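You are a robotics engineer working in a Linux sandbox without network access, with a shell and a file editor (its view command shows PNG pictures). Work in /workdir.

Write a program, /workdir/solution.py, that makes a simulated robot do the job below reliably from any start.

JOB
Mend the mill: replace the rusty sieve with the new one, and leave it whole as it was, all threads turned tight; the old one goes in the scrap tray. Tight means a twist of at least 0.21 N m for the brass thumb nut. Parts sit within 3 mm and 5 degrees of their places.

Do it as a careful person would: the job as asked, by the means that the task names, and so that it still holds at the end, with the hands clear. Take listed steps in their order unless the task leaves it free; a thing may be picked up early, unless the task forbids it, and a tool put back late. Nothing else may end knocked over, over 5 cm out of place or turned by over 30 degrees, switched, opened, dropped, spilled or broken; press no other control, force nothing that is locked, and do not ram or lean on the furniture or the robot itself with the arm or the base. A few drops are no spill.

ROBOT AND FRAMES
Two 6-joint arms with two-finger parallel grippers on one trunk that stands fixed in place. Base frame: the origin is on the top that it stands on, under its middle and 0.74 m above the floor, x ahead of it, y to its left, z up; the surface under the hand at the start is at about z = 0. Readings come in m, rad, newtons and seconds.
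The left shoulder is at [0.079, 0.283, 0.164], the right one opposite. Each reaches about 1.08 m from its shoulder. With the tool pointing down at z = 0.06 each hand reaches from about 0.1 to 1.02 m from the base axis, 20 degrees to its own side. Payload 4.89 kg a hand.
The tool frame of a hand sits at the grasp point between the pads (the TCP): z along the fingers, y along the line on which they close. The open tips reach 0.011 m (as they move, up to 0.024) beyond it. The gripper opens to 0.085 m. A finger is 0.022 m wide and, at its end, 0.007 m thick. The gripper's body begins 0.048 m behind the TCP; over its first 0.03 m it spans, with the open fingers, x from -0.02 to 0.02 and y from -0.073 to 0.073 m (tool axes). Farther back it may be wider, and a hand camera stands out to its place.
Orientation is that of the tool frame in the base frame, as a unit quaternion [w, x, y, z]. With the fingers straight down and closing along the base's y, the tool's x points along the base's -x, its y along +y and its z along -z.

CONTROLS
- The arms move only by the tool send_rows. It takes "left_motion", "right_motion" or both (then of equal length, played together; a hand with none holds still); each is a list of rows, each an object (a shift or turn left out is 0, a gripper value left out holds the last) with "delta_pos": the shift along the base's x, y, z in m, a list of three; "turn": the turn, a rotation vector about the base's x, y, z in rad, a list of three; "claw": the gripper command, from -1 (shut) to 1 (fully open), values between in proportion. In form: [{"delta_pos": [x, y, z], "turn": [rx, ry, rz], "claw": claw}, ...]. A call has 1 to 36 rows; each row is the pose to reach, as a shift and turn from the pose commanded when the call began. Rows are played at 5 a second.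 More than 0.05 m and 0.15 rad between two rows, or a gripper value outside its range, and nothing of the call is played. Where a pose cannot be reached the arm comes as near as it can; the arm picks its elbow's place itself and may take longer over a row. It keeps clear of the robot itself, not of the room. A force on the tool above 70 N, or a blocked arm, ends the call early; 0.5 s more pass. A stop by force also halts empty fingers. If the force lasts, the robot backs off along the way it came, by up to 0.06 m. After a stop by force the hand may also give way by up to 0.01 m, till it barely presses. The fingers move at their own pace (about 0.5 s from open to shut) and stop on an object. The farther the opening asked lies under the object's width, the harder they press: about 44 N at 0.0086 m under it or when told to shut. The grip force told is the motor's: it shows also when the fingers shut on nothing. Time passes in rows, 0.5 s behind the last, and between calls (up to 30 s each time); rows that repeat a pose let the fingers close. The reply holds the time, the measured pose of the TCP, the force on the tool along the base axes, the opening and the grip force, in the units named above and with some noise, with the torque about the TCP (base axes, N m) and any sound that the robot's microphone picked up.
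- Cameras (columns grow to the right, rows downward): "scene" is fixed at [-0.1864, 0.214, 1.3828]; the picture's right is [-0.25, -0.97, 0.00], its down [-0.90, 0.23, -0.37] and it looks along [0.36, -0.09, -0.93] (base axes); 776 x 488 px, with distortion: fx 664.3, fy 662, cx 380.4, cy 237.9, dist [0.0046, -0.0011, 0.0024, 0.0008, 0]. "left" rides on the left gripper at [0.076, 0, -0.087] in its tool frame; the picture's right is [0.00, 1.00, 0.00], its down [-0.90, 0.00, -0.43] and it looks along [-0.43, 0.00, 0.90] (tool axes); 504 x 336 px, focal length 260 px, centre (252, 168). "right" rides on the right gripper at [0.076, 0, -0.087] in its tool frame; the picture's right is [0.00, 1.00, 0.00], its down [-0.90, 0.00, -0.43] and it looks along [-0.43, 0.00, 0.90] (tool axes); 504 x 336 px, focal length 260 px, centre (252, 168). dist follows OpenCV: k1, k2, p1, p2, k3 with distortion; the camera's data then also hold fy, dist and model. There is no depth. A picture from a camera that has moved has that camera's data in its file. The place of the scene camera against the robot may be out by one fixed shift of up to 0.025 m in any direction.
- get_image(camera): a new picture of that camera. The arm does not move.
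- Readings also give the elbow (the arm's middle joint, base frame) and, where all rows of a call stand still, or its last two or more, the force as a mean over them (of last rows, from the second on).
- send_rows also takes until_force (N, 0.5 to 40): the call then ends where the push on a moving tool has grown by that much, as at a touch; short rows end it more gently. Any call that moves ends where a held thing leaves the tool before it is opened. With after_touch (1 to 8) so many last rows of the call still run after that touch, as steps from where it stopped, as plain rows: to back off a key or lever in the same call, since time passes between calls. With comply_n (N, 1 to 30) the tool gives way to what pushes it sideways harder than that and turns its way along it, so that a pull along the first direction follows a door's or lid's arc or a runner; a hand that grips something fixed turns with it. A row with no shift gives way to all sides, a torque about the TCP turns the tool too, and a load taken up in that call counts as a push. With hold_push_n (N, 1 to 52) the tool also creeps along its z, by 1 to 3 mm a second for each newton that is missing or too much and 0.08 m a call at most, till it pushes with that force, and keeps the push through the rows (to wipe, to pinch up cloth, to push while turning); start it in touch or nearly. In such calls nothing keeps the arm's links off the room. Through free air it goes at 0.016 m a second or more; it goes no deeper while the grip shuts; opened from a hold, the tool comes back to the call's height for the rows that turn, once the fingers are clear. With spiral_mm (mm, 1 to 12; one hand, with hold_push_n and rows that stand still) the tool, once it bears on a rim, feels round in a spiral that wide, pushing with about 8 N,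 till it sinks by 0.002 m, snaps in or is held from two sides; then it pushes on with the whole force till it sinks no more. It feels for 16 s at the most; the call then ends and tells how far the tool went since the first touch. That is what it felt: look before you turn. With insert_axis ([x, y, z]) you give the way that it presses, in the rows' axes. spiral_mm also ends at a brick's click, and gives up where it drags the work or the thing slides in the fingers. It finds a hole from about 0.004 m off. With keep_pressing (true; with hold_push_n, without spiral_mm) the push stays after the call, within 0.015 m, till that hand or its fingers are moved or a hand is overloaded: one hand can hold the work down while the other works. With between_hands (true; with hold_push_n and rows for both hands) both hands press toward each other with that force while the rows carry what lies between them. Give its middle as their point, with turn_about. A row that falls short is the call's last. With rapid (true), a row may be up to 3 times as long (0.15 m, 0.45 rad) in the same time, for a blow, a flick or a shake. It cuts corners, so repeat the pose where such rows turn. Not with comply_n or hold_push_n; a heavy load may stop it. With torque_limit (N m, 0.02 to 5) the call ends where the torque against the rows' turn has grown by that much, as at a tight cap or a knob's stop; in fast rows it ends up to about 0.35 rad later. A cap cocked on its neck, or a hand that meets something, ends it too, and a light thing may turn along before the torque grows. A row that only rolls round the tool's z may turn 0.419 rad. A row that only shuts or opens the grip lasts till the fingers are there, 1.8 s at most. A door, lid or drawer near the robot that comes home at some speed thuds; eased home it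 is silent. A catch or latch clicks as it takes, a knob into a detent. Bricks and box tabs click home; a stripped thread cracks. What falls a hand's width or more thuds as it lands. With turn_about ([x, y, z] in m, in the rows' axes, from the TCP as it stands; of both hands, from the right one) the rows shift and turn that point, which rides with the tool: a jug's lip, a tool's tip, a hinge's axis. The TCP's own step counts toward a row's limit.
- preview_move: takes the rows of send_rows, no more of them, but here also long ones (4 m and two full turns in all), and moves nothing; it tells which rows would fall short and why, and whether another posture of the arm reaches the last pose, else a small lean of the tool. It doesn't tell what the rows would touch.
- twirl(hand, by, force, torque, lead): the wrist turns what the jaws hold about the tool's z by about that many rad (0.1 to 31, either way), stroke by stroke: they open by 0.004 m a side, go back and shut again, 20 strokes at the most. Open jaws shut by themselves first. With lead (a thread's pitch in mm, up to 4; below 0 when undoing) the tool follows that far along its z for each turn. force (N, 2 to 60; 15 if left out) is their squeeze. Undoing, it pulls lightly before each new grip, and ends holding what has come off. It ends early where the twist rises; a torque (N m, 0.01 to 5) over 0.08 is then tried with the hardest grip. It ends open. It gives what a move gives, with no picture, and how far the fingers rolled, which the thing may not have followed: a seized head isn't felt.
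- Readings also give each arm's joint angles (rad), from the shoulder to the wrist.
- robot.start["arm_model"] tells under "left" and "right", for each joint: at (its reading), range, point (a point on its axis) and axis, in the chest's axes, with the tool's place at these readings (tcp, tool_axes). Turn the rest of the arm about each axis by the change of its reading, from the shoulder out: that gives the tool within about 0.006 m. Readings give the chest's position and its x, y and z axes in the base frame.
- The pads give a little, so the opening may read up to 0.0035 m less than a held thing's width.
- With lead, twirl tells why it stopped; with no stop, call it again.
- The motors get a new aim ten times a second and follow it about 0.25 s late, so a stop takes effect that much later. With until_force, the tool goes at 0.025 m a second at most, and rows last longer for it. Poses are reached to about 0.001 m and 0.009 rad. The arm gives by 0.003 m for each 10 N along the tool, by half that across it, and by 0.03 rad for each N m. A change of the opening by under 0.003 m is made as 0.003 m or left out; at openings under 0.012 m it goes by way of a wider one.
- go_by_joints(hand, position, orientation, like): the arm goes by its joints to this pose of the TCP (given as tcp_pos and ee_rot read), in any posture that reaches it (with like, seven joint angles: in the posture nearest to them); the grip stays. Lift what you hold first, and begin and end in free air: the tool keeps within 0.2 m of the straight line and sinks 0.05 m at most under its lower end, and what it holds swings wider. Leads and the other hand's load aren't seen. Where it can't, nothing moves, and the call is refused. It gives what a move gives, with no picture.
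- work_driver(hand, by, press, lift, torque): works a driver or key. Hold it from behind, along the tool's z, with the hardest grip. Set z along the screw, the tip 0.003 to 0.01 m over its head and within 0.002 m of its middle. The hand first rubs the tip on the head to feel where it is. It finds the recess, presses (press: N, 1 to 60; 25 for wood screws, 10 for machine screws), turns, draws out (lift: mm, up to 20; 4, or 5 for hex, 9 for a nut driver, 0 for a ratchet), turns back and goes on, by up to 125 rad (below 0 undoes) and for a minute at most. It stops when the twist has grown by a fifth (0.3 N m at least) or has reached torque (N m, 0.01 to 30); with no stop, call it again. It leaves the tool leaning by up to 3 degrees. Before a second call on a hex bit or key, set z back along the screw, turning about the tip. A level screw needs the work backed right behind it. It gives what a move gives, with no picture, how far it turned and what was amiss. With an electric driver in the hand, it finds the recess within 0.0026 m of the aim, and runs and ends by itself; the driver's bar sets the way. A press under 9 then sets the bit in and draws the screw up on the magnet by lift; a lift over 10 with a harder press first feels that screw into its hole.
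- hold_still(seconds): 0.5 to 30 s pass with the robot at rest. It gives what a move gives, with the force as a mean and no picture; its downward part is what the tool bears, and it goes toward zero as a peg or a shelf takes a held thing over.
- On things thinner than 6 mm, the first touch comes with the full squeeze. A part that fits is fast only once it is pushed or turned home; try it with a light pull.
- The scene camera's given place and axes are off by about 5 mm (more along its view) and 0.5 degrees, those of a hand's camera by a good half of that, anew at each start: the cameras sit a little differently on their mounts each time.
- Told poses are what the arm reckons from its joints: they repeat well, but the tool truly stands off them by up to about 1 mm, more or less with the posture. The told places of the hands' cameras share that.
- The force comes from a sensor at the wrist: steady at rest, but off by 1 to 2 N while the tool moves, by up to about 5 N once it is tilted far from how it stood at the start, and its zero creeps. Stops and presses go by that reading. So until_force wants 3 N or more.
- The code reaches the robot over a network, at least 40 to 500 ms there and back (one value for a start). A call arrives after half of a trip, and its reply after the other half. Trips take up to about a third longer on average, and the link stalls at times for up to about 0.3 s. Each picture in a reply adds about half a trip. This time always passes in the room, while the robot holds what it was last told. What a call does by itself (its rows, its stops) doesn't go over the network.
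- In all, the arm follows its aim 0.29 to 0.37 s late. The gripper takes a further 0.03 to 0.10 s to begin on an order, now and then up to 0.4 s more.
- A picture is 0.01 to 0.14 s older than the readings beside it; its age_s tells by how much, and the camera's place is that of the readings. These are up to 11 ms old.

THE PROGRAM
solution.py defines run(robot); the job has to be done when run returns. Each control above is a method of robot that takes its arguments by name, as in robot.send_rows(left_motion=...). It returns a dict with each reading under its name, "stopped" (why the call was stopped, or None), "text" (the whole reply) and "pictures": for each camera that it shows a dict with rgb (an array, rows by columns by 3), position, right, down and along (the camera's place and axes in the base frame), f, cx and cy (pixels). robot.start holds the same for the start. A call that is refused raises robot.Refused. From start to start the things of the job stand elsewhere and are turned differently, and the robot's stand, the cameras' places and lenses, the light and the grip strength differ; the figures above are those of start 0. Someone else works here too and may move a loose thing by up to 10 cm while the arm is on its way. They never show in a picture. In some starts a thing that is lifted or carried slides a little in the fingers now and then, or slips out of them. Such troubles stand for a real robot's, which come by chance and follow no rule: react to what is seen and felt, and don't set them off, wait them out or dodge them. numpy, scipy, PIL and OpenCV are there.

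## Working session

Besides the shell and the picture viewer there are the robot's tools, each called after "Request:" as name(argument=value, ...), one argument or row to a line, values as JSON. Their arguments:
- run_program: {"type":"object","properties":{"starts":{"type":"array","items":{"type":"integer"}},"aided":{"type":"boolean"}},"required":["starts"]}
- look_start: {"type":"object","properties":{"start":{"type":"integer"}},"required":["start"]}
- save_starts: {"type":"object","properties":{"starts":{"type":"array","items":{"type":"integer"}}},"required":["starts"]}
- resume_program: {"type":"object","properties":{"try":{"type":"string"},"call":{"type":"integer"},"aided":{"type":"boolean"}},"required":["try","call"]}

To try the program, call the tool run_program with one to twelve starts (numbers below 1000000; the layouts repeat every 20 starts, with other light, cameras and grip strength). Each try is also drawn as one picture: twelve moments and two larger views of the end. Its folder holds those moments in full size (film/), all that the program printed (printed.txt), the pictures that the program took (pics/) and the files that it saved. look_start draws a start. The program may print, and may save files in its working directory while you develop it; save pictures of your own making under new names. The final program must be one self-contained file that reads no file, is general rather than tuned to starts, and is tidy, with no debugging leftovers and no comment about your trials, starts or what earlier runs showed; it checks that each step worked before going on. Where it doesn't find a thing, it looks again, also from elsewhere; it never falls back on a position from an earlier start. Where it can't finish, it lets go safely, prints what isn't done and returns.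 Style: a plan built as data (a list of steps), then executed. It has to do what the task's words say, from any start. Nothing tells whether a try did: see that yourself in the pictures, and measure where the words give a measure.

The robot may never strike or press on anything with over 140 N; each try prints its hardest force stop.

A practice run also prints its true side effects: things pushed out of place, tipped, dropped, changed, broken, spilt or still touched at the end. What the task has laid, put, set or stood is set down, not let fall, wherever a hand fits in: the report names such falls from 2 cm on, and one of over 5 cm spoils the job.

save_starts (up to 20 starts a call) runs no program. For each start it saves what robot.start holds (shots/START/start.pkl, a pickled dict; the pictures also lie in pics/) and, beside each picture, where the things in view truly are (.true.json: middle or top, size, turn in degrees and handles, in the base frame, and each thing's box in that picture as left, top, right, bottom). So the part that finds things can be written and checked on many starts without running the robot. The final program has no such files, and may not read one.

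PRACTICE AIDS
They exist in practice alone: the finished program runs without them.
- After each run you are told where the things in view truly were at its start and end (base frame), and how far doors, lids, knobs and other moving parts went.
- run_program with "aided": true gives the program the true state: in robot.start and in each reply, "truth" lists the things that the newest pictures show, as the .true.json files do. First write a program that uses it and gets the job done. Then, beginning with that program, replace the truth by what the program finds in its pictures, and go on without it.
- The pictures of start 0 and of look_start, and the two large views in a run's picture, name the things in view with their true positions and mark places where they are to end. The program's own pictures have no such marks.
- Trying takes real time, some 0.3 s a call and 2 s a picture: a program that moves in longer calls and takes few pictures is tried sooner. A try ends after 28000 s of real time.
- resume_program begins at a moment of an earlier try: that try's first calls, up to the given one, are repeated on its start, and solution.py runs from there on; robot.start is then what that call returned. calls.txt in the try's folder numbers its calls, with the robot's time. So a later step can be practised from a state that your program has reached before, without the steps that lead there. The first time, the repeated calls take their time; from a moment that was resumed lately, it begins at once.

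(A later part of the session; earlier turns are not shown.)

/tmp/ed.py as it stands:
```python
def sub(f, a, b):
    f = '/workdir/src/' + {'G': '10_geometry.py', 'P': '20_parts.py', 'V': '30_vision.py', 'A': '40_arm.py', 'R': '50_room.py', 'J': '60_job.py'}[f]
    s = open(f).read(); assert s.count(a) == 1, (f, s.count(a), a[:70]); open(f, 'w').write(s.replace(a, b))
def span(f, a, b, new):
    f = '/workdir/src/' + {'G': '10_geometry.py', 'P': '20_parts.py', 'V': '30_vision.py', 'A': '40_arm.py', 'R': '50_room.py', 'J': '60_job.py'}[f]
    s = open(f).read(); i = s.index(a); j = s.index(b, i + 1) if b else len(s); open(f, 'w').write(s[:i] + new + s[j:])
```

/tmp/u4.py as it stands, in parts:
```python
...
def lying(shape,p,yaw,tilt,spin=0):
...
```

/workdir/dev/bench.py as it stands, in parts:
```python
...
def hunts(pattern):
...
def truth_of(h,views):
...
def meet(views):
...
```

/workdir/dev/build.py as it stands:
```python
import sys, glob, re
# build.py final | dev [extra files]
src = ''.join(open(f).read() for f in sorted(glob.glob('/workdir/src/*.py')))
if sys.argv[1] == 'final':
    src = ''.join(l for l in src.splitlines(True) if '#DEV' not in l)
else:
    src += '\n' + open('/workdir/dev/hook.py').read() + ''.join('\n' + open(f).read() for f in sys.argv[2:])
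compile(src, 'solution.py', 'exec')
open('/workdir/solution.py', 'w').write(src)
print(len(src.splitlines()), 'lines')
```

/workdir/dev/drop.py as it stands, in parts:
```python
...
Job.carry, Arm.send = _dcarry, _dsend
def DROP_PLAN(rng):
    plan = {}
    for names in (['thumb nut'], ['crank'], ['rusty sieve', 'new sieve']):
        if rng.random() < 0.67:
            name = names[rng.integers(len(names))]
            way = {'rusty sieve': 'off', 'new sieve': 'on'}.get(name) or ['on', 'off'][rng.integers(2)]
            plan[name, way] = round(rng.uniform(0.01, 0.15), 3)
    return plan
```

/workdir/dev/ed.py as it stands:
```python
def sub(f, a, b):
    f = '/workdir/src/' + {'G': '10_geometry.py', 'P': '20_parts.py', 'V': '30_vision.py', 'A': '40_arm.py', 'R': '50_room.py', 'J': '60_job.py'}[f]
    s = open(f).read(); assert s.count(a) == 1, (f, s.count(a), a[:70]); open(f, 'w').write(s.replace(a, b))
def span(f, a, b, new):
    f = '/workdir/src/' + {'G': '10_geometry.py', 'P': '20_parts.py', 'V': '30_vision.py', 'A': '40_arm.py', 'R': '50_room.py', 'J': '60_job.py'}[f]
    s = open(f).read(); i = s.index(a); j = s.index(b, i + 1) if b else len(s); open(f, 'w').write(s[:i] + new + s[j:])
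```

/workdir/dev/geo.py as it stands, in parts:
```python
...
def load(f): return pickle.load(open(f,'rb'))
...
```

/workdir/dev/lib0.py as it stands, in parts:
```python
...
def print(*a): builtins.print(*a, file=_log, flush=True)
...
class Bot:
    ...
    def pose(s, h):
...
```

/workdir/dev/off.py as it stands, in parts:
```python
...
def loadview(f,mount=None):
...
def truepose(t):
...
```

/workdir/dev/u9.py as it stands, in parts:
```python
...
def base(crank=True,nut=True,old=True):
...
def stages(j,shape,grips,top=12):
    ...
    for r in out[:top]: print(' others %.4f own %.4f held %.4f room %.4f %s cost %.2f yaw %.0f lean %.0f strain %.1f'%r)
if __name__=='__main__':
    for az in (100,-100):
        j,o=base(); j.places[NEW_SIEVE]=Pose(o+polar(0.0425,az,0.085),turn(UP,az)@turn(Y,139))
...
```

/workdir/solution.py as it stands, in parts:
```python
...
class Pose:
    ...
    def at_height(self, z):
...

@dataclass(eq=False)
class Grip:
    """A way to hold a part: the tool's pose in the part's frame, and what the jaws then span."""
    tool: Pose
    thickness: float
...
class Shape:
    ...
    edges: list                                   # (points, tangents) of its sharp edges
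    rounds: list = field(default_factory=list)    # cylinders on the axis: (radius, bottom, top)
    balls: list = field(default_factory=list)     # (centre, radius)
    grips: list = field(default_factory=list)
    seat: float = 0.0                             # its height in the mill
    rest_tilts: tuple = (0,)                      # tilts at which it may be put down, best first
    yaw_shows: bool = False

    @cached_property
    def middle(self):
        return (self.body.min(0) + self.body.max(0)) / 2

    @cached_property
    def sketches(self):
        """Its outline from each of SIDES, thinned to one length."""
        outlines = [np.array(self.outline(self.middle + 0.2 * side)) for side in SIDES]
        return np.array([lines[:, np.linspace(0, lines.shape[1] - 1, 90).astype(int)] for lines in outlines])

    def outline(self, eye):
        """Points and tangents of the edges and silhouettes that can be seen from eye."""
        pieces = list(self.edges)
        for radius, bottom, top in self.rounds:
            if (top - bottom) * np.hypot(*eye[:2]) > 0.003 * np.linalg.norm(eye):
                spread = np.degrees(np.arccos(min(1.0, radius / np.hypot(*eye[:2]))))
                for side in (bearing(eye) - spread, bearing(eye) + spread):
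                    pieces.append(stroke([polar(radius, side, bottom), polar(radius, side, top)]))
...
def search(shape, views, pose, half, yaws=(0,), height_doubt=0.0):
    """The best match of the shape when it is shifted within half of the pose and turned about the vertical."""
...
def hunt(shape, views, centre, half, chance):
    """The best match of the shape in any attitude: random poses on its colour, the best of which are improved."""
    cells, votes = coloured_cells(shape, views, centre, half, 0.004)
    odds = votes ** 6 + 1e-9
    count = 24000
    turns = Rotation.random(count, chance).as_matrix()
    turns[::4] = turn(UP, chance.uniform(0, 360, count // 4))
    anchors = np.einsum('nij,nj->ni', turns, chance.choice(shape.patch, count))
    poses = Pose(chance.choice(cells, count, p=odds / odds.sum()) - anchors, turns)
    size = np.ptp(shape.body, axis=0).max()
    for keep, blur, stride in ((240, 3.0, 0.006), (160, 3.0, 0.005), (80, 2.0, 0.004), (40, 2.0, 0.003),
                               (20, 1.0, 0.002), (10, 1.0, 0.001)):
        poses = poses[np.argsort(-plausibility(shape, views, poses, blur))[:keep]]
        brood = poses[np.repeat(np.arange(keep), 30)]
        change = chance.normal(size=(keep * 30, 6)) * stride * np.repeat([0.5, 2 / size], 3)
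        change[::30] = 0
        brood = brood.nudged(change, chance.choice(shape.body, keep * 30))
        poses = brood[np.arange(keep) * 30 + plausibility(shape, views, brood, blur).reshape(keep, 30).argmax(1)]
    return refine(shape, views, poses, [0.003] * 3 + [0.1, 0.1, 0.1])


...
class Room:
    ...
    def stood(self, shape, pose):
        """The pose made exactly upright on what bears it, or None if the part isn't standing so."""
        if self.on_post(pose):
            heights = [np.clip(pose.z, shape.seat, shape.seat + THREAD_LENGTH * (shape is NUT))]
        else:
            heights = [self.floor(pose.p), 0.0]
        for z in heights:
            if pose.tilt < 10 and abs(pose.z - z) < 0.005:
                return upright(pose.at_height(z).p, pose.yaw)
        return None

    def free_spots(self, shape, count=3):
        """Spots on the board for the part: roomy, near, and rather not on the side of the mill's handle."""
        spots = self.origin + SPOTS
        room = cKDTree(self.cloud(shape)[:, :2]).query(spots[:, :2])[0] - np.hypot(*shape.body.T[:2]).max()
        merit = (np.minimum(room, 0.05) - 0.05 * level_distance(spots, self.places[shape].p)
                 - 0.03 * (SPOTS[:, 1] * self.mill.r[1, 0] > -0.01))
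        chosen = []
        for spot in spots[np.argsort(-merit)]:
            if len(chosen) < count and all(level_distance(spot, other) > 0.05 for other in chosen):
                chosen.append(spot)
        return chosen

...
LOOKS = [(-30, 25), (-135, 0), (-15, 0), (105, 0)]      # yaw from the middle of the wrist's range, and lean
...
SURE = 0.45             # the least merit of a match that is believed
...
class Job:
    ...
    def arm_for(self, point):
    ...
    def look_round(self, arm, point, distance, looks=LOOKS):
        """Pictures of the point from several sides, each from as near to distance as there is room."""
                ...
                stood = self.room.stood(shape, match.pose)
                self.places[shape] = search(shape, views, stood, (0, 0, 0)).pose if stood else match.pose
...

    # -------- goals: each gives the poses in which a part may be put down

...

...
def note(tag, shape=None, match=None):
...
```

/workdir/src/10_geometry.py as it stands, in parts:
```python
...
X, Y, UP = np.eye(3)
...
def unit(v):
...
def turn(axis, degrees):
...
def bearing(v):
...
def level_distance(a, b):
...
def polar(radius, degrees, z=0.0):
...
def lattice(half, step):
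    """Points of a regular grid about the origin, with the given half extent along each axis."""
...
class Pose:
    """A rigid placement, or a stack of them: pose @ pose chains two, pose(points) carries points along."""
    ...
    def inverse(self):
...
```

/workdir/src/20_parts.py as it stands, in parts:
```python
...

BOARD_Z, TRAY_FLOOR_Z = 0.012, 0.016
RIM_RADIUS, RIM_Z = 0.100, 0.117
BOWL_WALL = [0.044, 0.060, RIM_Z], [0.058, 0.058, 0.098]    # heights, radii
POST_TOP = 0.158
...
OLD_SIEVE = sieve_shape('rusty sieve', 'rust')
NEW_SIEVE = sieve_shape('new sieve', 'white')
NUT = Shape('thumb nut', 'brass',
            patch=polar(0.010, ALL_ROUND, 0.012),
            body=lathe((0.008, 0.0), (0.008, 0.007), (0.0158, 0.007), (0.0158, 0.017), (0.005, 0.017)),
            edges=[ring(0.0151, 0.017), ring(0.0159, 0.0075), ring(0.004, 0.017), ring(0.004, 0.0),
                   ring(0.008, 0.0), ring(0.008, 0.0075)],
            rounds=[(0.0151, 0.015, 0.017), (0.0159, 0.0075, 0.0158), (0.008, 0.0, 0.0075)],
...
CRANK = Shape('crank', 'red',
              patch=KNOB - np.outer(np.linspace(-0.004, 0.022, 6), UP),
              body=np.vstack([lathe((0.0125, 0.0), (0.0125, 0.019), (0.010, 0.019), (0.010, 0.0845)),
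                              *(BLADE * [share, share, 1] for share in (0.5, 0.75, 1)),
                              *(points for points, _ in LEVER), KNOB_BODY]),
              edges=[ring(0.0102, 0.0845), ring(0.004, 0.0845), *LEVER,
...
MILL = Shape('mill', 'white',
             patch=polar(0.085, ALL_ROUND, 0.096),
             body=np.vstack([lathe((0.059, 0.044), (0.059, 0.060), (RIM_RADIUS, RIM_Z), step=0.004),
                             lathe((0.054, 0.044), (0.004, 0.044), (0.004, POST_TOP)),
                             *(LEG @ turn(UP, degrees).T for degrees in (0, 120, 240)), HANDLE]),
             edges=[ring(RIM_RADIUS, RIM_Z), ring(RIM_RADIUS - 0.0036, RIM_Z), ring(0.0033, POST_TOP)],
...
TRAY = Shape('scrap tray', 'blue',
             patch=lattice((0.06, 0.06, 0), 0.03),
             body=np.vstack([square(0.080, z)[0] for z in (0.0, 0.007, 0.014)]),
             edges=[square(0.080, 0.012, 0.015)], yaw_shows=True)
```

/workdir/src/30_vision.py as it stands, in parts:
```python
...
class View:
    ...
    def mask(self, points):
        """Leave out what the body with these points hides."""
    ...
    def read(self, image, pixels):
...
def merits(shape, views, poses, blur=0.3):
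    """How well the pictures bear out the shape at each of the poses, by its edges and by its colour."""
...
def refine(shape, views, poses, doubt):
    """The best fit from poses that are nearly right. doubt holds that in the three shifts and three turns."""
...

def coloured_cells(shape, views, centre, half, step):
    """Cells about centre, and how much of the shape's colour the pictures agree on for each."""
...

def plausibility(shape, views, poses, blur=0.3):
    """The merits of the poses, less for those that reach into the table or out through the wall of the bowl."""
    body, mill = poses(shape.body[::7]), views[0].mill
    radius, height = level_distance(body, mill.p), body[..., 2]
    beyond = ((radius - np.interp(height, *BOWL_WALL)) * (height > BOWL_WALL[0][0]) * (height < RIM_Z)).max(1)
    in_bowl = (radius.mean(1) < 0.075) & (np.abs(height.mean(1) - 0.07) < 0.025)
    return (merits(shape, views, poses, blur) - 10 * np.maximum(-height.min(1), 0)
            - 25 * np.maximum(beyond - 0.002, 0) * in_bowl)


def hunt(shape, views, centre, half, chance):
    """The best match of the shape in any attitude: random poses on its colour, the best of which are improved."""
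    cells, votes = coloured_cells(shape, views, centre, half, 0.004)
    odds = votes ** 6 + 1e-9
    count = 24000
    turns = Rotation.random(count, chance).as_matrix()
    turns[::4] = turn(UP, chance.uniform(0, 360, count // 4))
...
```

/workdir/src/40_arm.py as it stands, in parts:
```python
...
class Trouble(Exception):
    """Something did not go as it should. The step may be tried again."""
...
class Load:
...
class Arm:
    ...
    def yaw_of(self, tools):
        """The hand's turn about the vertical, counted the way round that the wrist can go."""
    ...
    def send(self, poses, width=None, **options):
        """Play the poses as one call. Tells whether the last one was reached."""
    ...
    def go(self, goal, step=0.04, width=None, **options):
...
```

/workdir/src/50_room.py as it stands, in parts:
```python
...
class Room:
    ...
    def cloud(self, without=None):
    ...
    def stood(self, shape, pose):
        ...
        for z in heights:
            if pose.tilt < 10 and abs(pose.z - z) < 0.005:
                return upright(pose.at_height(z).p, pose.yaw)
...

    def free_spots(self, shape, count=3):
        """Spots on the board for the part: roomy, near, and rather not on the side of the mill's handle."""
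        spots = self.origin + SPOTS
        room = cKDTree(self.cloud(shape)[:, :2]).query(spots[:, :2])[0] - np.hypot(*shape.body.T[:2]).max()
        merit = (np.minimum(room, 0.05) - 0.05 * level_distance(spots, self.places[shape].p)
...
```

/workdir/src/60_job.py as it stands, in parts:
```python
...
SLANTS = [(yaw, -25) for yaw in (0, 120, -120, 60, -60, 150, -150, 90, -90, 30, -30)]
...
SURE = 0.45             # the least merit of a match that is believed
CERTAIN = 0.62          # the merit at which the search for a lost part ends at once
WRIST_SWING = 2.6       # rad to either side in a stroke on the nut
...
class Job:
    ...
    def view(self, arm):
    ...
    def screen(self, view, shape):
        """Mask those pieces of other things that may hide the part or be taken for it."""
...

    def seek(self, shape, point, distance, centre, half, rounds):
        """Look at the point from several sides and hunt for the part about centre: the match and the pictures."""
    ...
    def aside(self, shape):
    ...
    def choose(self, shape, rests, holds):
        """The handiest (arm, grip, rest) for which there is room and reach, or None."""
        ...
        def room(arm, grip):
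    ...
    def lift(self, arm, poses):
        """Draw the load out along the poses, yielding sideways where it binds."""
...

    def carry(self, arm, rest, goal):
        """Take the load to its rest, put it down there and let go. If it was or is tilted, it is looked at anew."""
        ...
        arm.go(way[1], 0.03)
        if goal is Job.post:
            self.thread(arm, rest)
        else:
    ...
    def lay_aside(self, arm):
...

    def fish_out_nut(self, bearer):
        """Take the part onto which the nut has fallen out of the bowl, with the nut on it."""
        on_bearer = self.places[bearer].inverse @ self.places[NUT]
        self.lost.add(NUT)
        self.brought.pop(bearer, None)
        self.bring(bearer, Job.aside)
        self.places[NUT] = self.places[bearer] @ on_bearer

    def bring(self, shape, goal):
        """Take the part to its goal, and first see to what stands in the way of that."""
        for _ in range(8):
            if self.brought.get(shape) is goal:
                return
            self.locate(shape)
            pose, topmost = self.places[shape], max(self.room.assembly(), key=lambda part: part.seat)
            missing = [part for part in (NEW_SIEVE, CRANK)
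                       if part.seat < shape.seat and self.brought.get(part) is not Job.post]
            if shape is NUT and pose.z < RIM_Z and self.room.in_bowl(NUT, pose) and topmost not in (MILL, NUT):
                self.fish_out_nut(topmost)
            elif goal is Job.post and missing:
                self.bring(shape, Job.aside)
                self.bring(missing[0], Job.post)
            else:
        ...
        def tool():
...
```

```bash
cd /workdir && cat > /tmp/v5.py <<'E'
exec(open('/workdir/dev/u9.py').read().split("if __name__=='__main__':\n    for az")[0])
rng=np.random.default_rng(1)
for tilt,a in ((180,40),(135,40),(90,40)):
    j,o=base(1,0,0); j.places[NUT]=lying(NUT,j.places[CRANK](polar(0.033,a)),rng.uniform(0,360),tilt)+0.002*UP; print(tilt,a); stages(j,NUT,[replace(g,play=0.01) for g in NUT.grips],6)
E
time python3 /tmp/v5.py; grep -h "hunt near thumb\|calib crank" runs/018_start*/log.txt | cut -c1-150 | awk '/calib/{c=$0;next}{if(c)print c; c=""; print}'
```

```text
180 40
702 feasible
 others 0.0020 own 0.0052 held 0.0012 room 0.0000 left cost 0.70 yaw 94 lean 60 strain 1.7
 others 0.0020 own 0.0052 held 0.0012 room 0.0000 left cost 1.00 yaw -86 lean 60 strain 1.6
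 others 0.0020 own 0.0052 held 0.0012 room 0.0000 right cost 0.70 yaw 94 lean 60 strain 0.5
 others 0.0020 own 0.0052 held 0.0012 room 0.0000 right cost 1.00 yaw -86 lean 60 strain 0.7
 others 0.0005 own 0.0053 held 0.0013 room 0.0000 left cost 1.00 yaw -56 lean 45 strain 0.8
 others 0.0005 own 0.0053 held 0.0013 room 0.0000 right cost 0.70 yaw 124 lean 45 strain -0.1
135 40
670 feasible
 others 0.0055 own 0.0052 held 0.0012 room 0.0055 left cost 0.80 yaw -18 lean 15 strain 0.5
 others 0.0055 own 0.0052 held 0.0012 room 0.0055 right cost 0.80 yaw -18 lean 15 strain -0.5
 others 0.0036 own 0.0053 held 0.0013 room -0.0508 left cost 1.00 yaw -30 lean 52 strain 1.1
 others 0.0036 own 0.0053 held 0.0013 room 0.0012 right cost 1.00 yaw -30 lean 52 strain 0.1
 others 0.0021 own 0.0053 held 0.0013 room 0.0021 left cost 0.90 yaw -176 lean 21 strain 0.8
 others 0.0021 own 0.0053 held 0.0013 room 0.0021 left cost 0.80 yaw 4 lean 21 strain 0.5
90 40
480 feasible
 others 0.0000 own 0.0052 held 0.0012 room 0.0000 left cost 0.40 yaw 52 lean 60 strain 1.6
 others 0.0000 own 0.0052 held 0.0012 room 0.0000 left cost 0.60 yaw 52 lean 60 strain 1.6
 others 0.0000 own 0.0052 held 0.0012 room 0.0000 left cost 0.80 yaw 52 lean 60 strain 1.6
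 others 0.0000 own 0.0052 held 0.0012 room 0.0000 left cost 1.00 yaw 52 lean 60 strain 1.6
 others 0.0000 own 0.0052 held 0.0012 room 0.0000 left cost 0.40 yaw 52 lean 45 strain 0.8
 others 0.0000 own 0.0052 held 0.0012 room 0.0000 left cost 0.60 yaw 52 lean 45 strain 0.8
* calib crank p=[242.8  17.8  54. ] yaw=-87.5 tilt=0.0 merit=0.67 ERR=[ 0.5 -0.2 -0. ] trueyaw=-87.0 truetilt=0 cpu=3
* hunt near thumb nut p=[256.4   0.5  54.3] yaw=64.5 tilt=11.5 merit=0.74 ERR=[-3.1  1.6 -9.4] trueyaw=-71.0 truetilt=133 cpu=18
* calib crank p=[234.3  33.6  54. ] yaw=-89.9 tilt=0.0 merit=0.72 ERR=[-0.7 -0.4 -0. ] trueyaw=-90.0 truetilt=0 cpu=3
* hunt near thumb nut p=[273.6  -0.5  57.4] yaw=-122.4 tilt=17.6 merit=0.80 ERR=[ 2.  -0.5  0.5] trueyaw=110.0 truetilt=18 cpu=17
* calib crank p=[292.9  -3.1  54. ] yaw=-87.5 tilt=0.0 merit=0.71 ERR=[-0.4  1.9 -0. ] trueyaw=-88.0 truetilt=0 cpu=3
* hunt near thumb nut p=[293.1  -6.1 145.2] yaw=122.5 tilt=3.7 merit=0.96 ERR=[-0.7 -0.6 -0.3] trueyaw=147.0 truetilt=0 cpu=16
* calib crank p=[241.7  36.5  54. ] yaw=-89.0 tilt=0.0 merit=0.69 ERR=[-1.  -0.5 -0. ] trueyaw=-89.0 truetilt=0 cpu=3
* hunt near thumb nut p=[ 227.6 -116.6   19.3] yaw=-13.4 tilt=83.3 merit=0.48 ERR=[ -53.5 -110.1   -0.7] trueyaw=5.0 truetilt=180 cpu=17
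* calib crank p=[241.9  54.8  54. ] yaw=-91.6 tilt=0.0 merit=0.71 ERR=[-0.6 -1.2 -0. ] trueyaw=-91.0 truetilt=0 cpu=3
* hunt near thumb nut p=[320.1 -54.1  13.1] yaw=21.4 tilt=5.6 merit=1.07 ERR=[2.3 0.2 0.5] trueyaw=42.0 truetilt=0 cpu=17
* hunt near thumb nut p=[320.1 -54.1  12.8] yaw=78.2 tilt=5.1 merit=1.06 ERR=[ 1.7 -0.5  0.2] trueyaw=41.0 truetilt=0 cpu=30
* hunt near thumb nut p=[321.7 -50.9  13.6] yaw=-164.4 tilt=8.6 merit=1.07 ERR=[1.8 0.3 1. ] trueyaw=40.0 truetilt=0 cpu=43
* calib crank p=[287.   23.7  54. ] yaw=-91.0 tilt=0.0 merit=0.71 ERR=[ 0.7  0.7 -0. ] trueyaw=-91.0 truetilt=0 cpu=3
* hunt near thumb nut p=[318.2  -2.7  50.2] yaw=152.9 tilt=5.2 merit=0.65 ERR=[ 0.7 -1.3 -5.3] trueyaw=41.0 truetilt=179 cpu=17
* calib crank p=[291.8 -12.1  54. ] yaw=-88.0 tilt=0.0 merit=0.69 ERR=[-0.6 -1.  -0. ] trueyaw=-88.0 truetilt=0 cpu=3
* hunt near thumb nut p=[312.8 -39.4  78.2] yaw=-58.2 tilt=159.6 merit=0.65 ERR=[ 3.3 -2.8 -1.8] trueyaw=-4.0 truetilt=137 cpu=17
real	0m9.664s
user	0m9.721s
sys	0m0.132s
```

```bash
cd /workdir && cat > /tmp/e2.py <<'E'
exec(open('/workdir/dev/ed.py').read())
span('J',"    def carry(self","        if goal is Job.post:\n            self.thread",'''    def convey(self, arm, rest):
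        """Take the load to above its rest."""
        way = self.room.way(arm, arm.load, arm.aim, rest)
        if not way:
            raise Trouble(f'there is no way for the {arm.load.shape.name}')
        self.lift(arm, way[0])
        arm.go(way[1], 0.03)

    def carry(self, arm, rest, goal):
        """Take the load to its rest, put it down there and let go. If it was or is tilted, it is looked at anew."""
        shape, level = arm.load.shape, max((arm.pose @ arm.load.pose).tilt, rest.tilt) < 3
        self.convey(arm, rest)
''')
span('J',"    def fish_out_nut","    def bring",'''    def fish_out_nut(self, bearer):
        """Take the part onto which the nut has fallen out of the bowl, and tip the nut off it onto the board."""
        brink = polar(0.055, bearing(self.places[bearer].inverse(self.places[NUT](NUT.middle))), -0.003)
        tips = [Pose(r=turn(unit(np.cross(UP, brink)), degrees)) @ Pose(-brink) for degrees in range(0, 61, 6)]
        rests = self.aside(bearer) @ tips[-1]
        choice = self.choose(bearer, lambda grip: rests, product(self.arms, bearer.grips))
        if not choice:
            raise Trouble(f'there is no room to tip the nut off the {bearer.name}')
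        arm, grip, rest = choice
        spot = rest @ tips[-1].inverse
        self.take(arm, bearer, grip)
        self.lost.add(NUT)
        self.convey(arm, spot @ tips[0])
        tools = [spot @ tip @ arm.load.pose.inverse for tip in tips]
        self.places[NUT] = spot
        arm.go(tools[0], 0.01, until_force=5)
        arm.send(tools + tools[-1:] * 5, until_force=8)
        arm.go(arm.aim + 0.03 * UP, 0.005)
        arm.go(tools[0] + 0.08 * UP, 0.01)
        self.lay_aside(arm)

''')
s=open('/workdir/dev/drop.py').read()
E
python3 /tmp/e2.py && cat > /tmp/v6.py <<'E'
exec(open('/workdir/dev/u9.py').read().split("if __name__=='__main__':\n    for az")[0])
rng=np.random.default_rng(1)
class Stop(Exception): pass
for bearer,a,old in ((CRANK,40,0),(CRANK,-40,0),(CRANK,40,1),(CRANK,160,1),(OLD_SIEVE,40,0),(OLD_SIEVE,-100,0)):
    j,o=base(bearer is not CRANK,0,old); j.places[NUT]=lying(NUT,j.places[bearer](polar(0.033,a)),rng.uniform(0,360),180)+(bearer.seat-0.010)*UP
    ch=j.choose
    def spy(*a):
        t=time.time(); r=ch(*a); arm,g,rest=r; b=rest@g.tool
        print(bearer.name,arm.side,'cost',g.cost,f'leave {arm.yaw_of(b):.0f}/{180-b.tilt:.0f}',(rest.p-o)*1000,rest.tilt,'low',rest(bearer.body)[:,2].min(),f'{time.time()-t:.1f}s'); return r
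    j.choose=spy
    def take(arm,shape,grip): arm.aim=j.places[shape]@grip.tool; arm.load=Load(shape,grip,grip.tool.inverse)
    def convey(arm,rest):
        w=j.room.way(arm,arm.load,arm.aim,rest); print('  way',w is not None,(rest.p-o)*1000,rest.tilt,rest.yaw); raise Stop
    j.take=take; j.convey=convey
    try: j.fish_out_nut(bearer)
    except Stop: pass
E
time python3 /tmp/v6.py
```

```text
crank right cost 0.3 leave 93/31 [ 155.68 -215.48   61.13] 59.99999999999999 low 0.018942374717195024 0.1s
  way True [ 150.45 -185.84   15.  ] 0.0 -120.00000000000001
crank right cost 0.3 leave 57/31 [ 176.01 -220.92   61.13] 59.999999999999986 low 0.018952079074031868 0.1s
  way True [ 195.35 -197.87   15.  ] 0.0 -89.99999999999999
crank right cost 0.3 leave 93/31 [ 155.68 -215.48   61.13] 59.99999999999999 low 0.018942374717195024 0.1s
  way True [ 150.45 -185.84   15.  ] 0.0 -120.00000000000001
crank right cost 0.0 leave -60/60 [ 155.68 -215.48   61.13] 59.999999999999986 low 0.026599913837902653 0.8s
  way True [ 150.45 -185.84   15.  ] 0.0 119.99999999999999
rusty sieve left cost 0.0 leave -65/33 [104.32 235.48  61.13] 59.999999999999986 low 0.01439451360472959 0.2s
  way False [109.55 205.84  15.  ] 0.0 59.99999999999999
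rusty sieve left cost 0.0 leave -25/33 [124.52 255.68  61.13] 59.99999999999999 low 0.01439451360472959 0.2s
  way False [154.16 250.45  15.  ] 0.0 -89.99999999999999
real	0m2.470s
user	0m2.566s
sys	0m0.084s
```

```bash
cd /workdir && cat > /tmp/e3.py <<'E'
exec(open('/workdir/dev/ed.py').read())
sub('R',"""    def free_spots(self""","""    def clearance(self, shape, points):
        \"\"\"How far the points are from all things but the part, as seen from above.\"\"\"
        return cKDTree(self.cloud(shape)[:, :2]).query(points[..., :2])[0]

    def free_spots(self""")
sub('R',"room = cKDTree(self.cloud(shape)[:, :2]).query(spots[:, :2])[0] - np.hypot","room = self.clearance(shape, spots) - np.hypot")
sub('J',"""        rests = self.aside(bearer) @ tips[-1]
""","""        spots = self.aside(bearer)
        rests = spots[self.room.clearance(bearer, (spots @ tips[0])(bearer.body)).min(1) > 0.02] @ tips[-1]
""")
E
python3 /tmp/e3.py; python3 /tmp/v6.py
cat > /tmp/b1.py <<'E'
exec(open('/workdir/dev/bench.py').read())
SH={'mill':MILL,'crank':CRANK,'thumb nut':NUT,'rusty sieve':OLD_SIEVE,'new sieve':NEW_SIEVE,'scrap tray':TRAY}
part=int(sys.argv[1])
for n,h in enumerate(hunts('018_start*')):
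    if n%2!=part: continue
    vs=[loadview(f) for f in h['files']]; t=truth_of(h,vs); shape=h['shape']
    if t is None: print(h['tag'],h['name'],'no truth');
    for v in vs:
        for k,P in v.places.items():
            if SH[k] is not shape:
                for pts in SH[k].screens: v.mask(P(pts))
    c=meet(vs); rng=np.random.default_rng(0); t0=time.time()
    reach=np.full(3,0.012+0.6*np.ptp(shape.body,axis=0).max())
    if h['kind']=='far': ms=[hunt(shape,vs,np.r_[c[:2],0.08],(0.18,0.18,0.08),rng)]
    else: ms=[hunt(shape,vs,c,reach,rng) for _ in range(3)]
    s=' | '.join(f"{m.merit:.2f} tilt {m.pose.tilt:.0f} err {np.linalg.norm(m.pose(np.array(h['mid']))-t['centre'])*1000 if t else -1:.0f}" for m in sorted(ms,key=lambda m:-m.merit))
    print(h['tag'],h['name'],len(vs),'true tilt',t and t['tilt'],'::',s,f'{time.time()-t0:.0f}s',flush=True)
E
(OMP_NUM_THREADS=1 python3 /tmp/b1.py 0 > /tmp/o0.txt 2>&1 &) ; OMP_NUM_THREADS=1 timeout 550 python3 /tmp/b1.py 1 > /tmp/o1.txt 2>&1; sleep 5; sort /tmp/o0.txt /tmp/o1.txt
```

```text
crank right cost 0.3 leave 93/31 [ 155.68 -215.48   61.13] 59.99999999999999 low 0.018942374717195024 0.1s
  way True [ 150.45 -185.84   15.  ] 0.0 -120.00000000000001
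crank right cost 0.3 leave 87/31 [ 164.32 -215.48   61.13] 59.999999999999986 low 0.018952079074031868 0.1s
  way True [ 169.55 -185.84   15.  ] 0.0 -59.999999999999986
crank right cost 0.3 leave 93/31 [ 155.68 -215.48   61.13] 59.99999999999999 low 0.018942374717195024 0.1s
  way True [ 150.45 -185.84   15.  ] 0.0 -120.00000000000001
crank right cost 0.0 leave -60/60 [ 155.68 -215.48   61.13] 59.999999999999986 low 0.026599913837902653 0.6s
  way True [ 150.45 -185.84   15.  ] 0.0 119.99999999999999
rusty sieve left cost 0.0 leave -5/33 [123.4  251.48  61.13] 59.999999999999986 low 0.01439451360472959 0.2s
  way False [151.68 241.19  15.  ] 0.0 119.99999999999999
rusty sieve left cost 0.0 leave -25/33 [124.52 255.68  61.13] 59.99999999999999 low 0.01439451360472959 0.2s
  way False [154.16 250.45  15.  ] 0.0 -89.99999999999999
018_start20 far brass thumb nut 4 true tilt 133 :: 0.83 tilt 139 err 1 5s
018_start20 near brass thumb nut 4 true tilt 133 :: 0.85 tilt 40 err 5 | 0.84 tilt 41 err 6 | 0.83 tilt 42 err 6 14s
018_start21 far brass thumb nut 4 true tilt 18 :: 0.87 tilt 16 err 2 5s
018_start21 near brass thumb nut 4 true tilt 18 :: 0.95 tilt 17 err 2 | 0.94 tilt 18 err 2 | 0.94 tilt 17 err 2 13s
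018_start22 far brass thumb nut 4 true tilt 0 :: 0.94 tilt 3 err 1 5s
018_start22 far mill crank 4 true tilt 116 :: 0.67 tilt 116 err 2 5s
018_start22 near brass thumb nut 4 true tilt 0 :: 0.95 tilt 4 err 1 | 0.94 tilt 4 err 1 | 0.94 tilt 4 err 1 13s
018_start22 near mill crank 4 true tilt 116 :: 0.31 tilt 117 err 311 | 0.29 tilt 112 err 286 | 0.27 tilt 98 err 322 15s
018_start23 far new sieve 4 true tilt 138 :: 0.89 tilt 139 err 2 5s
018_start23 near new sieve 4 true tilt 138 :: 0.74 tilt 139 err 1 | 0.73 tilt 139 err 1 | 0.56 tilt 112 err 29 15s
018_start24 far brass thumb nut 4 true tilt 180 :: 0.46 tilt 96 err 108 4s
018_start24 near brass thumb nut 4 true tilt 180 :: 0.49 tilt 85 err 111 | 0.48 tilt 83 err 109 | 0.47 tilt 81 err 120 13s
018_start25 far brass thumb nut 4 true tilt 0 :: 1.08 tilt 10 err 2 4s
018_start25 far brass thumb nut 4 true tilt 0 :: 1.09 tilt 8 err 2 4s
018_start25 far brass thumb nut 4 true tilt 0 :: 1.12 tilt 6 err 2 5s
018_start25 far mill crank 4 true tilt 58 :: 0.71 tilt 58 err 1 5s
018_start25 far new sieve 4 true tilt 0 :: 1.06 tilt 1 err 1 8s
018_start25 far rusty sieve 4 true tilt 0 :: 0.99 tilt 0 err 2 6s
018_start25 near brass thumb nut 4 true tilt 0 :: 1.06 tilt 5 err 2 | 1.06 tilt 6 err 2 | 1.06 tilt 5 err 2 13s
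018_start25 near brass thumb nut 4 true tilt 0 :: 1.08 tilt 7 err 3 | 1.08 tilt 6 err 2 | 1.06 tilt 5 err 2 13s
018_start25 near brass thumb nut 4 true tilt 0 :: 1.09 tilt 5 err 2 | 1.08 tilt 6 err 2 | 1.08 tilt 5 err 2 14s
018_start25 near mill crank 4 true tilt 58 :: 0.87 tilt 58 err 2 | 0.86 tilt 58 err 2 | 0.86 tilt 58 err 2 15s
018_start25 near new sieve 4 true tilt 0 :: 1.04 tilt 0 err 1 | 1.04 tilt 0 err 1 | 1.04 tilt 0 err 1 27s
018_start25 near rusty sieve 4 true tilt 0 :: 1.06 tilt 0 err 2 | 1.06 tilt 0 err 2 | 1.05 tilt 0 err 2 22s
018_start26 far rusty sieve 4 true tilt 139 :: 1.06 tilt 140 err 1 6s
018_start26 near rusty sieve 4 true tilt 139 :: 1.04 tilt 140 err 2 | 1.04 tilt 140 err 2 | 1.03 tilt 140 err 2 16s
018_start27 far new sieve 4 true tilt 0 :: 1.04 tilt 1 err 2 7s
018_start27 near new sieve 4 true tilt 0 :: 1.07 tilt 1 err 2 | 1.07 tilt 1 err 2 | 1.06 tilt 1 err 2 23s
018_start28 far new sieve 4 true tilt 134 :: 0.87 tilt 135 err 3 5s
018_start28 near new sieve 4 true tilt 134 :: 0.81 tilt 134 err 4 | 0.79 tilt 135 err 3 | 0.79 tilt 128 err 7 18s
018_start29 far brass thumb nut 4 true tilt 179 :: 0.80 tilt 11 err 6 4s
018_start29 near brass thumb nut 4 true tilt 179 :: 0.80 tilt 5 err 5 | 0.79 tilt 6 err 5 | 0.78 tilt 4 err 5 14s
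018_start30 far brass thumb nut 4 true tilt 137 :: 0.76 tilt 139 err 2 4s
018_start30 near brass thumb nut 4 true tilt 137 :: 0.79 tilt 140 err 2 | 0.78 tilt 141 err 2 | 0.77 tilt 141 err 2 13s
018_start31 far new sieve 4 true tilt 154 :: 1.11 tilt 154 err 2 5s
018_start31 near new sieve 4 true tilt 154 :: 0.94 tilt 156 err 2 | 0.93 tilt 156 err 2 | 0.93 tilt 153 err 3 15s
```

```bash
cd /workdir && cat > /tmp/b2.py <<'E'
exec(open('/workdir/dev/bench.py').read())
import json
for s in range(0,20,3):
    f=glob.glob(f'/workdir/shots/{s}/pics/*scene*.true.json')
    if not f: continue
    T=json.load(open(f[0])); T=T if isinstance(T,list) else T.get('things',T)
    d={t['name']:t for t in T}; m=truepose(d['vegetable mill bowl']).p
    print(s,m,{k:(np.round((np.array(t.get('centre',t.get('top')))-m)*1000).tolist(),t.get('yaw')) for k,t in d.items() if 'mill' not in k and 'nut' not in k and 'rusty' not in k})
for h in hunts('018_start29'):
    vs=[loadview(f) for f in h['files']]; t=truth_of(h,vs)
    for flip,dz in ((0,-0.0135),(180,0.0085)):
        m=refine(NUT,vs,[Pose(np.array(t['centre'])+[0,0,dz],turn(Y,flip))],[0.003]*3+[0.1]*3); print(h['tag'],flip,m.merit,m.pose.p*1000,m.pose.tilt)
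E
python3 /tmp/b2.py
```

```text
0 [0.24 0.02 0.  ] {'new sieve': ([-55.0, 188.0, 24.0], -87.0), 'scrap': ([-16.0, -225.0, 16.0], -87.0), 'leaflet': ([366.0, 2.0, 133.0], -89.0), 'cheese dish': ([592.0, -217.0, 140.0], 90.0), 'spinner lid': ([654.0, -7.0, 243.0], None), 'salad spinner': ([644.0, -7.0, 174.0], 90.0), 'spinner basket': ([652.0, -7.0, 164.0], None)}
3 [0.24 0.06 0.  ] {'new sieve': ([-43.0, 190.0, 24.0], -91.0), 'scrap': ([-28.0, -225.0, 16.0], -91.0), 'leaflet': ([357.0, -47.0, 133.0], -89.0), 'cheese dish': ([593.0, -262.0, 140.0], 90.0), 'salad spinner': ([645.0, -52.0, 174.0], 90.0), 'spinner basket': ([653.0, -52.0, 164.0], None)}
6 [0.24 0.01 0.  ] {'new sieve': ([-38.0, 191.0, 24.0], -92.0), 'cheese dish': ([599.0, -212.0, 140.0], 90.0), 'leaflet': ([378.0, 65.0, 133.0], -90.0), 'spinner lid': ([661.0, -2.0, 243.0], None), 'spinner crank': ([659.0, 46.0, 282.0], None), 'salad spinner': ([651.0, -2.0, 174.0], 90.0), 'spinner basket': ([659.0, -2.0, 164.0], None)}
9 [0.29 0.02 0.  ] {'new sieve': ([-42.0, 190.0, 24.0], -91.0), 'scrap': ([-29.0, -225.0, 16.0], -91.0), 'leaflet': ([372.0, -146.0, 133.0], -88.0), 'cheese dish': ([598.0, -273.0, 140.0], 90.0), 'spinner lid': ([660.0, -63.0, 243.0], None)}
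12 [0.29 0.   0.  ] {'new sieve': ([-37.0, 192.0, 24.0], -92.0), 'scrap': ([-34.0, -223.0, 16.0], -92.0), 'leaflet': ([376.0, 5.0, 133.0], -89.0), 'scrap tray': ([-34.0, -223.0, 21.0], -92.0), 'cheese dish': ([599.0, -252.0, 140.0], 90.0)}
15 [0.29 0.02 0.  ] {'new sieve': ([-52.0, 189.0, 24.0], -88.0), 'scrap': ([-16.0, -225.0, 16.0], -88.0), 'leaflet': ([363.0, -7.0, 133.0], -88.0), 'cheese dish': ([591.0, -274.0, 140.0], 90.0), 'scrap tray': ([-16.0, -225.0, 21.0], -88.0), 'spinner lid': ([653.0, -64.0, 243.0], None)}
18 [0.29 0.01 0.  ] {'new sieve': ([-51.0, 189.0, 24.0], -88.0), 'scrap': ([-18.0, -225.0, 16.0], -88.0), 'leaflet': ([359.0, -48.0, 133.0], -90.0), 'scrap tray': ([-18.0, -225.0, 21.0], -88.0)}
018_start29 far 0 0.6531228347576138 [318.74  -3.52  50.23] 5.167287021322568
018_start29 far 180 0.5877576385018674 [317.52  -3.65  71.77] 175.06304053347347
018_start29 near 0 0.5820392579550482 [317.49  -2.58  50.51] 4.570900838586551
018_start29 near 180 0.5220563780747685 [317.76  -3.47  72.14] 179.3904001656983
```

```bash
cd /workdir && cat > /tmp/e4.py <<'E'
exec(open('/workdir/dev/ed.py').read())
span('V',"def coloured_cells","    odds = ",'''def plausibility(shape, views, poses, blur=0.3):
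    """The merits of the poses, less for those that reach into the ground or out through the wall of the bowl."""
    body, mill = poses(shape.body[::7]), views[0].mill
    radius, height = level_distance(body, mill.p), body[..., 2]
    on_board = (np.abs(body[..., :2] - mill.p[:2] - BOARD_MIDDLE) < BOARD_HALF).all(-1)
    beyond = ((radius - np.interp(height, *BOWL_WALL)) * (height > BOWL_WALL[0][0]) * (height < RIM_Z)).max(1)
    in_bowl = (radius.mean(1) < 0.075) & (np.abs(height.mean(1) - 0.07) < 0.025)
    depths = np.array([(BOARD_Z * on_board - height).max(1), beyond * in_bowl])
    return merits(shape, views, poses, blur) - 30 * np.maximum(depths - 0.0015, 0).sum(0)


def hunt(shape, views, centre, half, chance):
    """The best match of the shape in any attitude: random poses on its colour, the best of which are improved."""
    cells = centre + lattice(half, 0.004)
    tint, seen = sum(np.array(view.tint(shape.colour, cells), float) for view in views)
''')
sub('V',"    odds = votes ** 6 + 1e-9","    odds = (tint / np.maximum(seen, 2)) ** 6 + 1e-9")
sub('P',"BOARD_Z, TRAY_FLOOR_Z = 0.012, 0.016\n","BOARD_Z, TRAY_FLOOR_Z = 0.012, 0.016\nBOARD_MIDDLE, BOARD_HALF = (0.06, 0.0), (0.15, 0.32)        # from the mill, short of the board's edges\n")
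sub('R',"abs(pose.z - z) < 0.005","abs(pose.z - z) < 0.004")
E
python3 /tmp/e4.py
cat > /tmp/b1.py <<'E'
exec(open('/workdir/dev/bench.py').read())
SH={'mill':MILL,'crank':CRANK,'thumb nut':NUT,'rusty sieve':OLD_SIEVE,'new sieve':NEW_SIEVE,'scrap tray':TRAY}
part=int(sys.argv[1]); n=0
def load(h):
    vs=[loadview(f) for f in h['files']]
    for v in vs:
        for k,P in v.places.items():
            if SH[k] is not h['shape']:
                for pts in SH[k].screens: v.mask(P(pts))
    return vs
for h in hunts(sys.argv[2]):
    if h['kind']=='far': far=h; continue
    n+=1
    if n%2!=part: continue
    near=load(h); vs=load(far)+near; t=truth_of(h,vs); shape=h['shape']
    c=meet(near); rng=np.random.default_rng(0); t0=time.time()
    reach=np.full(3,0.012+0.6*np.ptp(shape.body,axis=0).max())
    ms=[hunt(shape,vs,c,reach,rng) for _ in range(2)]
    s=' | '.join(f"{m.merit:.2f} tilt {m.pose.tilt:.0f} err {np.round((m.pose(np.array(h['mid']))-t['centre'])*1000) if t else -1}" for m in sorted(ms,key=lambda m:-m.merit))
    print(h['tag'],h['name'],len(vs),'true tilt',t and t['tilt'],'::',s,f'{time.time()-t0:.0f}s',flush=True)
E
(OMP_NUM_THREADS=1 python3 /tmp/b1.py 0 '018_start*' > /tmp/o0.txt 2>&1 &) ; OMP_NUM_THREADS=1 timeout 550 python3 /tmp/b1.py 1 '018_start*' > /tmp/o1.txt 2>&1; sleep 20; sort /tmp/o0.txt /tmp/o1.txt
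```

```text
018_start20 near brass thumb nut 8 true tilt 133 :: 0.82 tilt 139 err [-1. -1.  1.] | 0.81 tilt 40 err [-3.  2. -4.] 19s
018_start21 near brass thumb nut 8 true tilt 18 :: 0.90 tilt 16 err [ 2. -0.  0.] | 0.89 tilt 16 err [ 2. -0.  0.] 18s
018_start22 near brass thumb nut 8 true tilt 0 :: 0.95 tilt 4 err [-1. -1. -0.] | 0.94 tilt 4 err [-1. -1. -0.] 17s
018_start22 near mill crank 8 true tilt 116 :: 0.22 tilt 103 err [-138.  210.   80.] | 0.19 tilt 143 err [-132.  251.   18.] 21s
018_start23 near new sieve 8 true tilt 138 :: 0.79 tilt 141 err [0. 0. 1.] | 0.78 tilt 140 err [1. 0. 1.] 22s
018_start24 near brass thumb nut 8 true tilt 180 :: 0.41 tilt 91 err [ -14. -108.    1.] | 0.38 tilt 92 err [ -16. -108.    1.] 19s
018_start25 near brass thumb nut 8 true tilt 0 :: 1.07 tilt 5 err [ 1. -0.  1.] | 1.07 tilt 5 err [ 2. -0.  1.] 20s
018_start25 near brass thumb nut 8 true tilt 0 :: 1.08 tilt 4 err [2. 0. 1.] | 1.08 tilt 9 err [2. 1. 1.] 20s
018_start25 near brass thumb nut 8 true tilt 0 :: 1.09 tilt 7 err [2. 0. 1.] | 1.09 tilt 8 err [2. 0. 1.] 18s
018_start25 near mill crank 8 true tilt 58 :: 0.71 tilt 57 err [2. 0. 0.] | 0.71 tilt 57 err [2. 0. 0.] 20s
018_start25 near new sieve 8 true tilt 0 :: 1.05 tilt 0 err [-1. -1. -0.] | 1.05 tilt 0 err [-1. -1. -0.] 35s
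018_start25 near rusty sieve 8 true tilt 0 :: 1.03 tilt 0 err [ 2. -0. -0.] | 1.03 tilt 0 err [ 2. -0. -0.] 31s
018_start26 near rusty sieve 8 true tilt 139 :: 1.05 tilt 140 err [ 1. -0.  1.] | 1.04 tilt 140 err [ 1. -0.  2.] 22s
018_start27 near new sieve 8 true tilt 0 :: 1.05 tilt 1 err [ 1.  1. -0.] | 1.05 tilt 1 err [ 1.  1. -0.] 33s
018_start28 near new sieve 8 true tilt 134 :: 0.78 tilt 134 err [-2.  1.  4.] | 0.77 tilt 135 err [-1.  0.  2.] 22s
018_start29 near brass thumb nut 8 true tilt 179 :: 0.80 tilt 5 err [ 0. -1. -5.] | 0.79 tilt 5 err [ 1. -1. -5.] 18s
018_start30 near brass thumb nut 8 true tilt 137 :: 0.77 tilt 142 err [ 2. -1. -1.] | 0.77 tilt 141 err [ 2. -1. -0.] 18s
018_start31 near new sieve 8 true tilt 154 :: 1.00 tilt 153 err [ 1. -1.  2.] | 1.00 tilt 153 err [ 1. -1.  2.] 21s
```

```bash
cd /workdir && cat > /tmp/e5.py <<'E'
exec(open('/workdir/dev/ed.py').read())
span('J',"    def seek(self","    # -------- goals",'''    def glimpses(self, shape, point, distance):
        looks = self.look_round(self.arm_for(point), point, distance, LOOKS + SLANTS)
        return [self.screen(view, shape) for view in islice(looks, 4)]

    def seek(self, shape, point):
        """Hunt for the part round the point, from afar and then from near by. Tells whether it was found."""
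        views = self.glimpses(shape, point, 0.27)
        if len(views) < 2:
            return False
        match = hunt(shape, views, np.array([*point[:2], 0.08]), (0.18, 0.18, 0.08), self.chance)
        note('hunt far', shape, match)  #DEV
        if match.merit < SURE:
            return False
        self.places[shape], middle, reach = match.pose, match.pose(shape.middle), 0.012 + 0.6 * shape.size
        views += self.glimpses(shape, middle, 0.12 + reach)
        match = max(hunt(shape, views, middle, (reach,) * 3, self.chance) for _ in range(2))
        note('hunt near', shape, match)  #DEV
        stood = self.room.stood(shape, match.pose)
        self.places[shape] = search(shape, views, stood, (0, 0, 0)).pose if stood else match.pose
        return match.merit > FOUND

    def locate(self, shape):
        """Look for a lost part: where it was last, then in the mill, all over the board, and under the mill."""
        if shape not in self.lost:
            return
        mill = self.room.mill
        points = [np.array([*self.places[shape](shape.middle)[:2], RIM_Z]), mill(RIM_Z * UP),
                  *(self.room.origin + (0.08, y, RIM_Z) for y in (-0.2, 0.2)),
                  *mill(polar(0.06, np.array([60, 180, 300]), 0.02))]
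        if level_distance(points[0], points[1]) < 0.06:
            del points[1]
        self.places[shape] = self.places[shape].at_height(0.0)
        if not any(self.seek(shape, point) for point in points):
            raise Trouble(f'the {shape.name} was not found')
        self.lost.remove(shape)

''')
sub('J',"CERTAIN = 0.62          # the merit at which the search for a lost part ends at once","FOUND = 0.55            # the same for a lost part, which may lie anywhere and any way up")
sub('V','''@dataclass
class Match:
    pose: Pose
    merit: float''','''@dataclass(order=True)
class Match:
    pose: Pose = field(compare=False)
    merit: float''')
sub('V',"    size = np.ptp(shape.body, axis=0).max()\n","")
sub('V',"2 / size]","2 / shape.size]")
sub('P','''    @cached_property
    def sketches''','''    @cached_property
    def size(self):
        return np.ptp(self.body, axis=0).max()

    @cached_property
    def radius(self):
        return np.hypot(*self.body.T[:2]).max()

    @cached_property
    def sketches''')
sub('R'," - np.hypot(*shape.body.T[:2]).max()"," - shape.radius")
sub('R',"if pose.tilt < 10 and abs","if np.radians(pose.tilt) * shape.radius < 0.005 and abs")
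E
python3 /tmp/e5.py && python3 - <<'E'
s=open('/workdir/dev/drop.py').read()
i=s.index('def DROP_PLAN')
s=s[:i]+'''def DROP_PLAN(rng):
    plan = {}
    for names in (['thumb nut'], ['crank'], ['rusty sieve', 'new sieve']):
        if rng.random() < 0.6:
            name = names[rng.integers(len(names))]
            way = {'rusty sieve': 'off', 'new sieve': 'on'}.get(name) or ['on', 'off'][rng.integers(2)]
            plan[name, way] = round(rng.uniform(0.01, 0.10 if name == 'thumb nut' else 0.16), 3)
    return plan
'''
open('/workdir/dev/drop.py','w').write(s)
E
python3 dev/build.py dev dev/drop.py && python3 -c "
import solution" && rm -f log.txt; python3 /tmp/v6.py | head -3
```

```text
1586 lines
crank right cost 0.3 leave 93/31 [ 155.68 -215.48   61.13] 59.99999999999999 low 0.018942374717195024 0.1s
  way True [ 150.45 -185.84   15.  ] 0.0 -120.00000000000001
crank right cost 0.3 leave 87/31 [ 164.32 -215.48   61.13] 59.999999999999986 low 0.018952079074031868 0.1s
```

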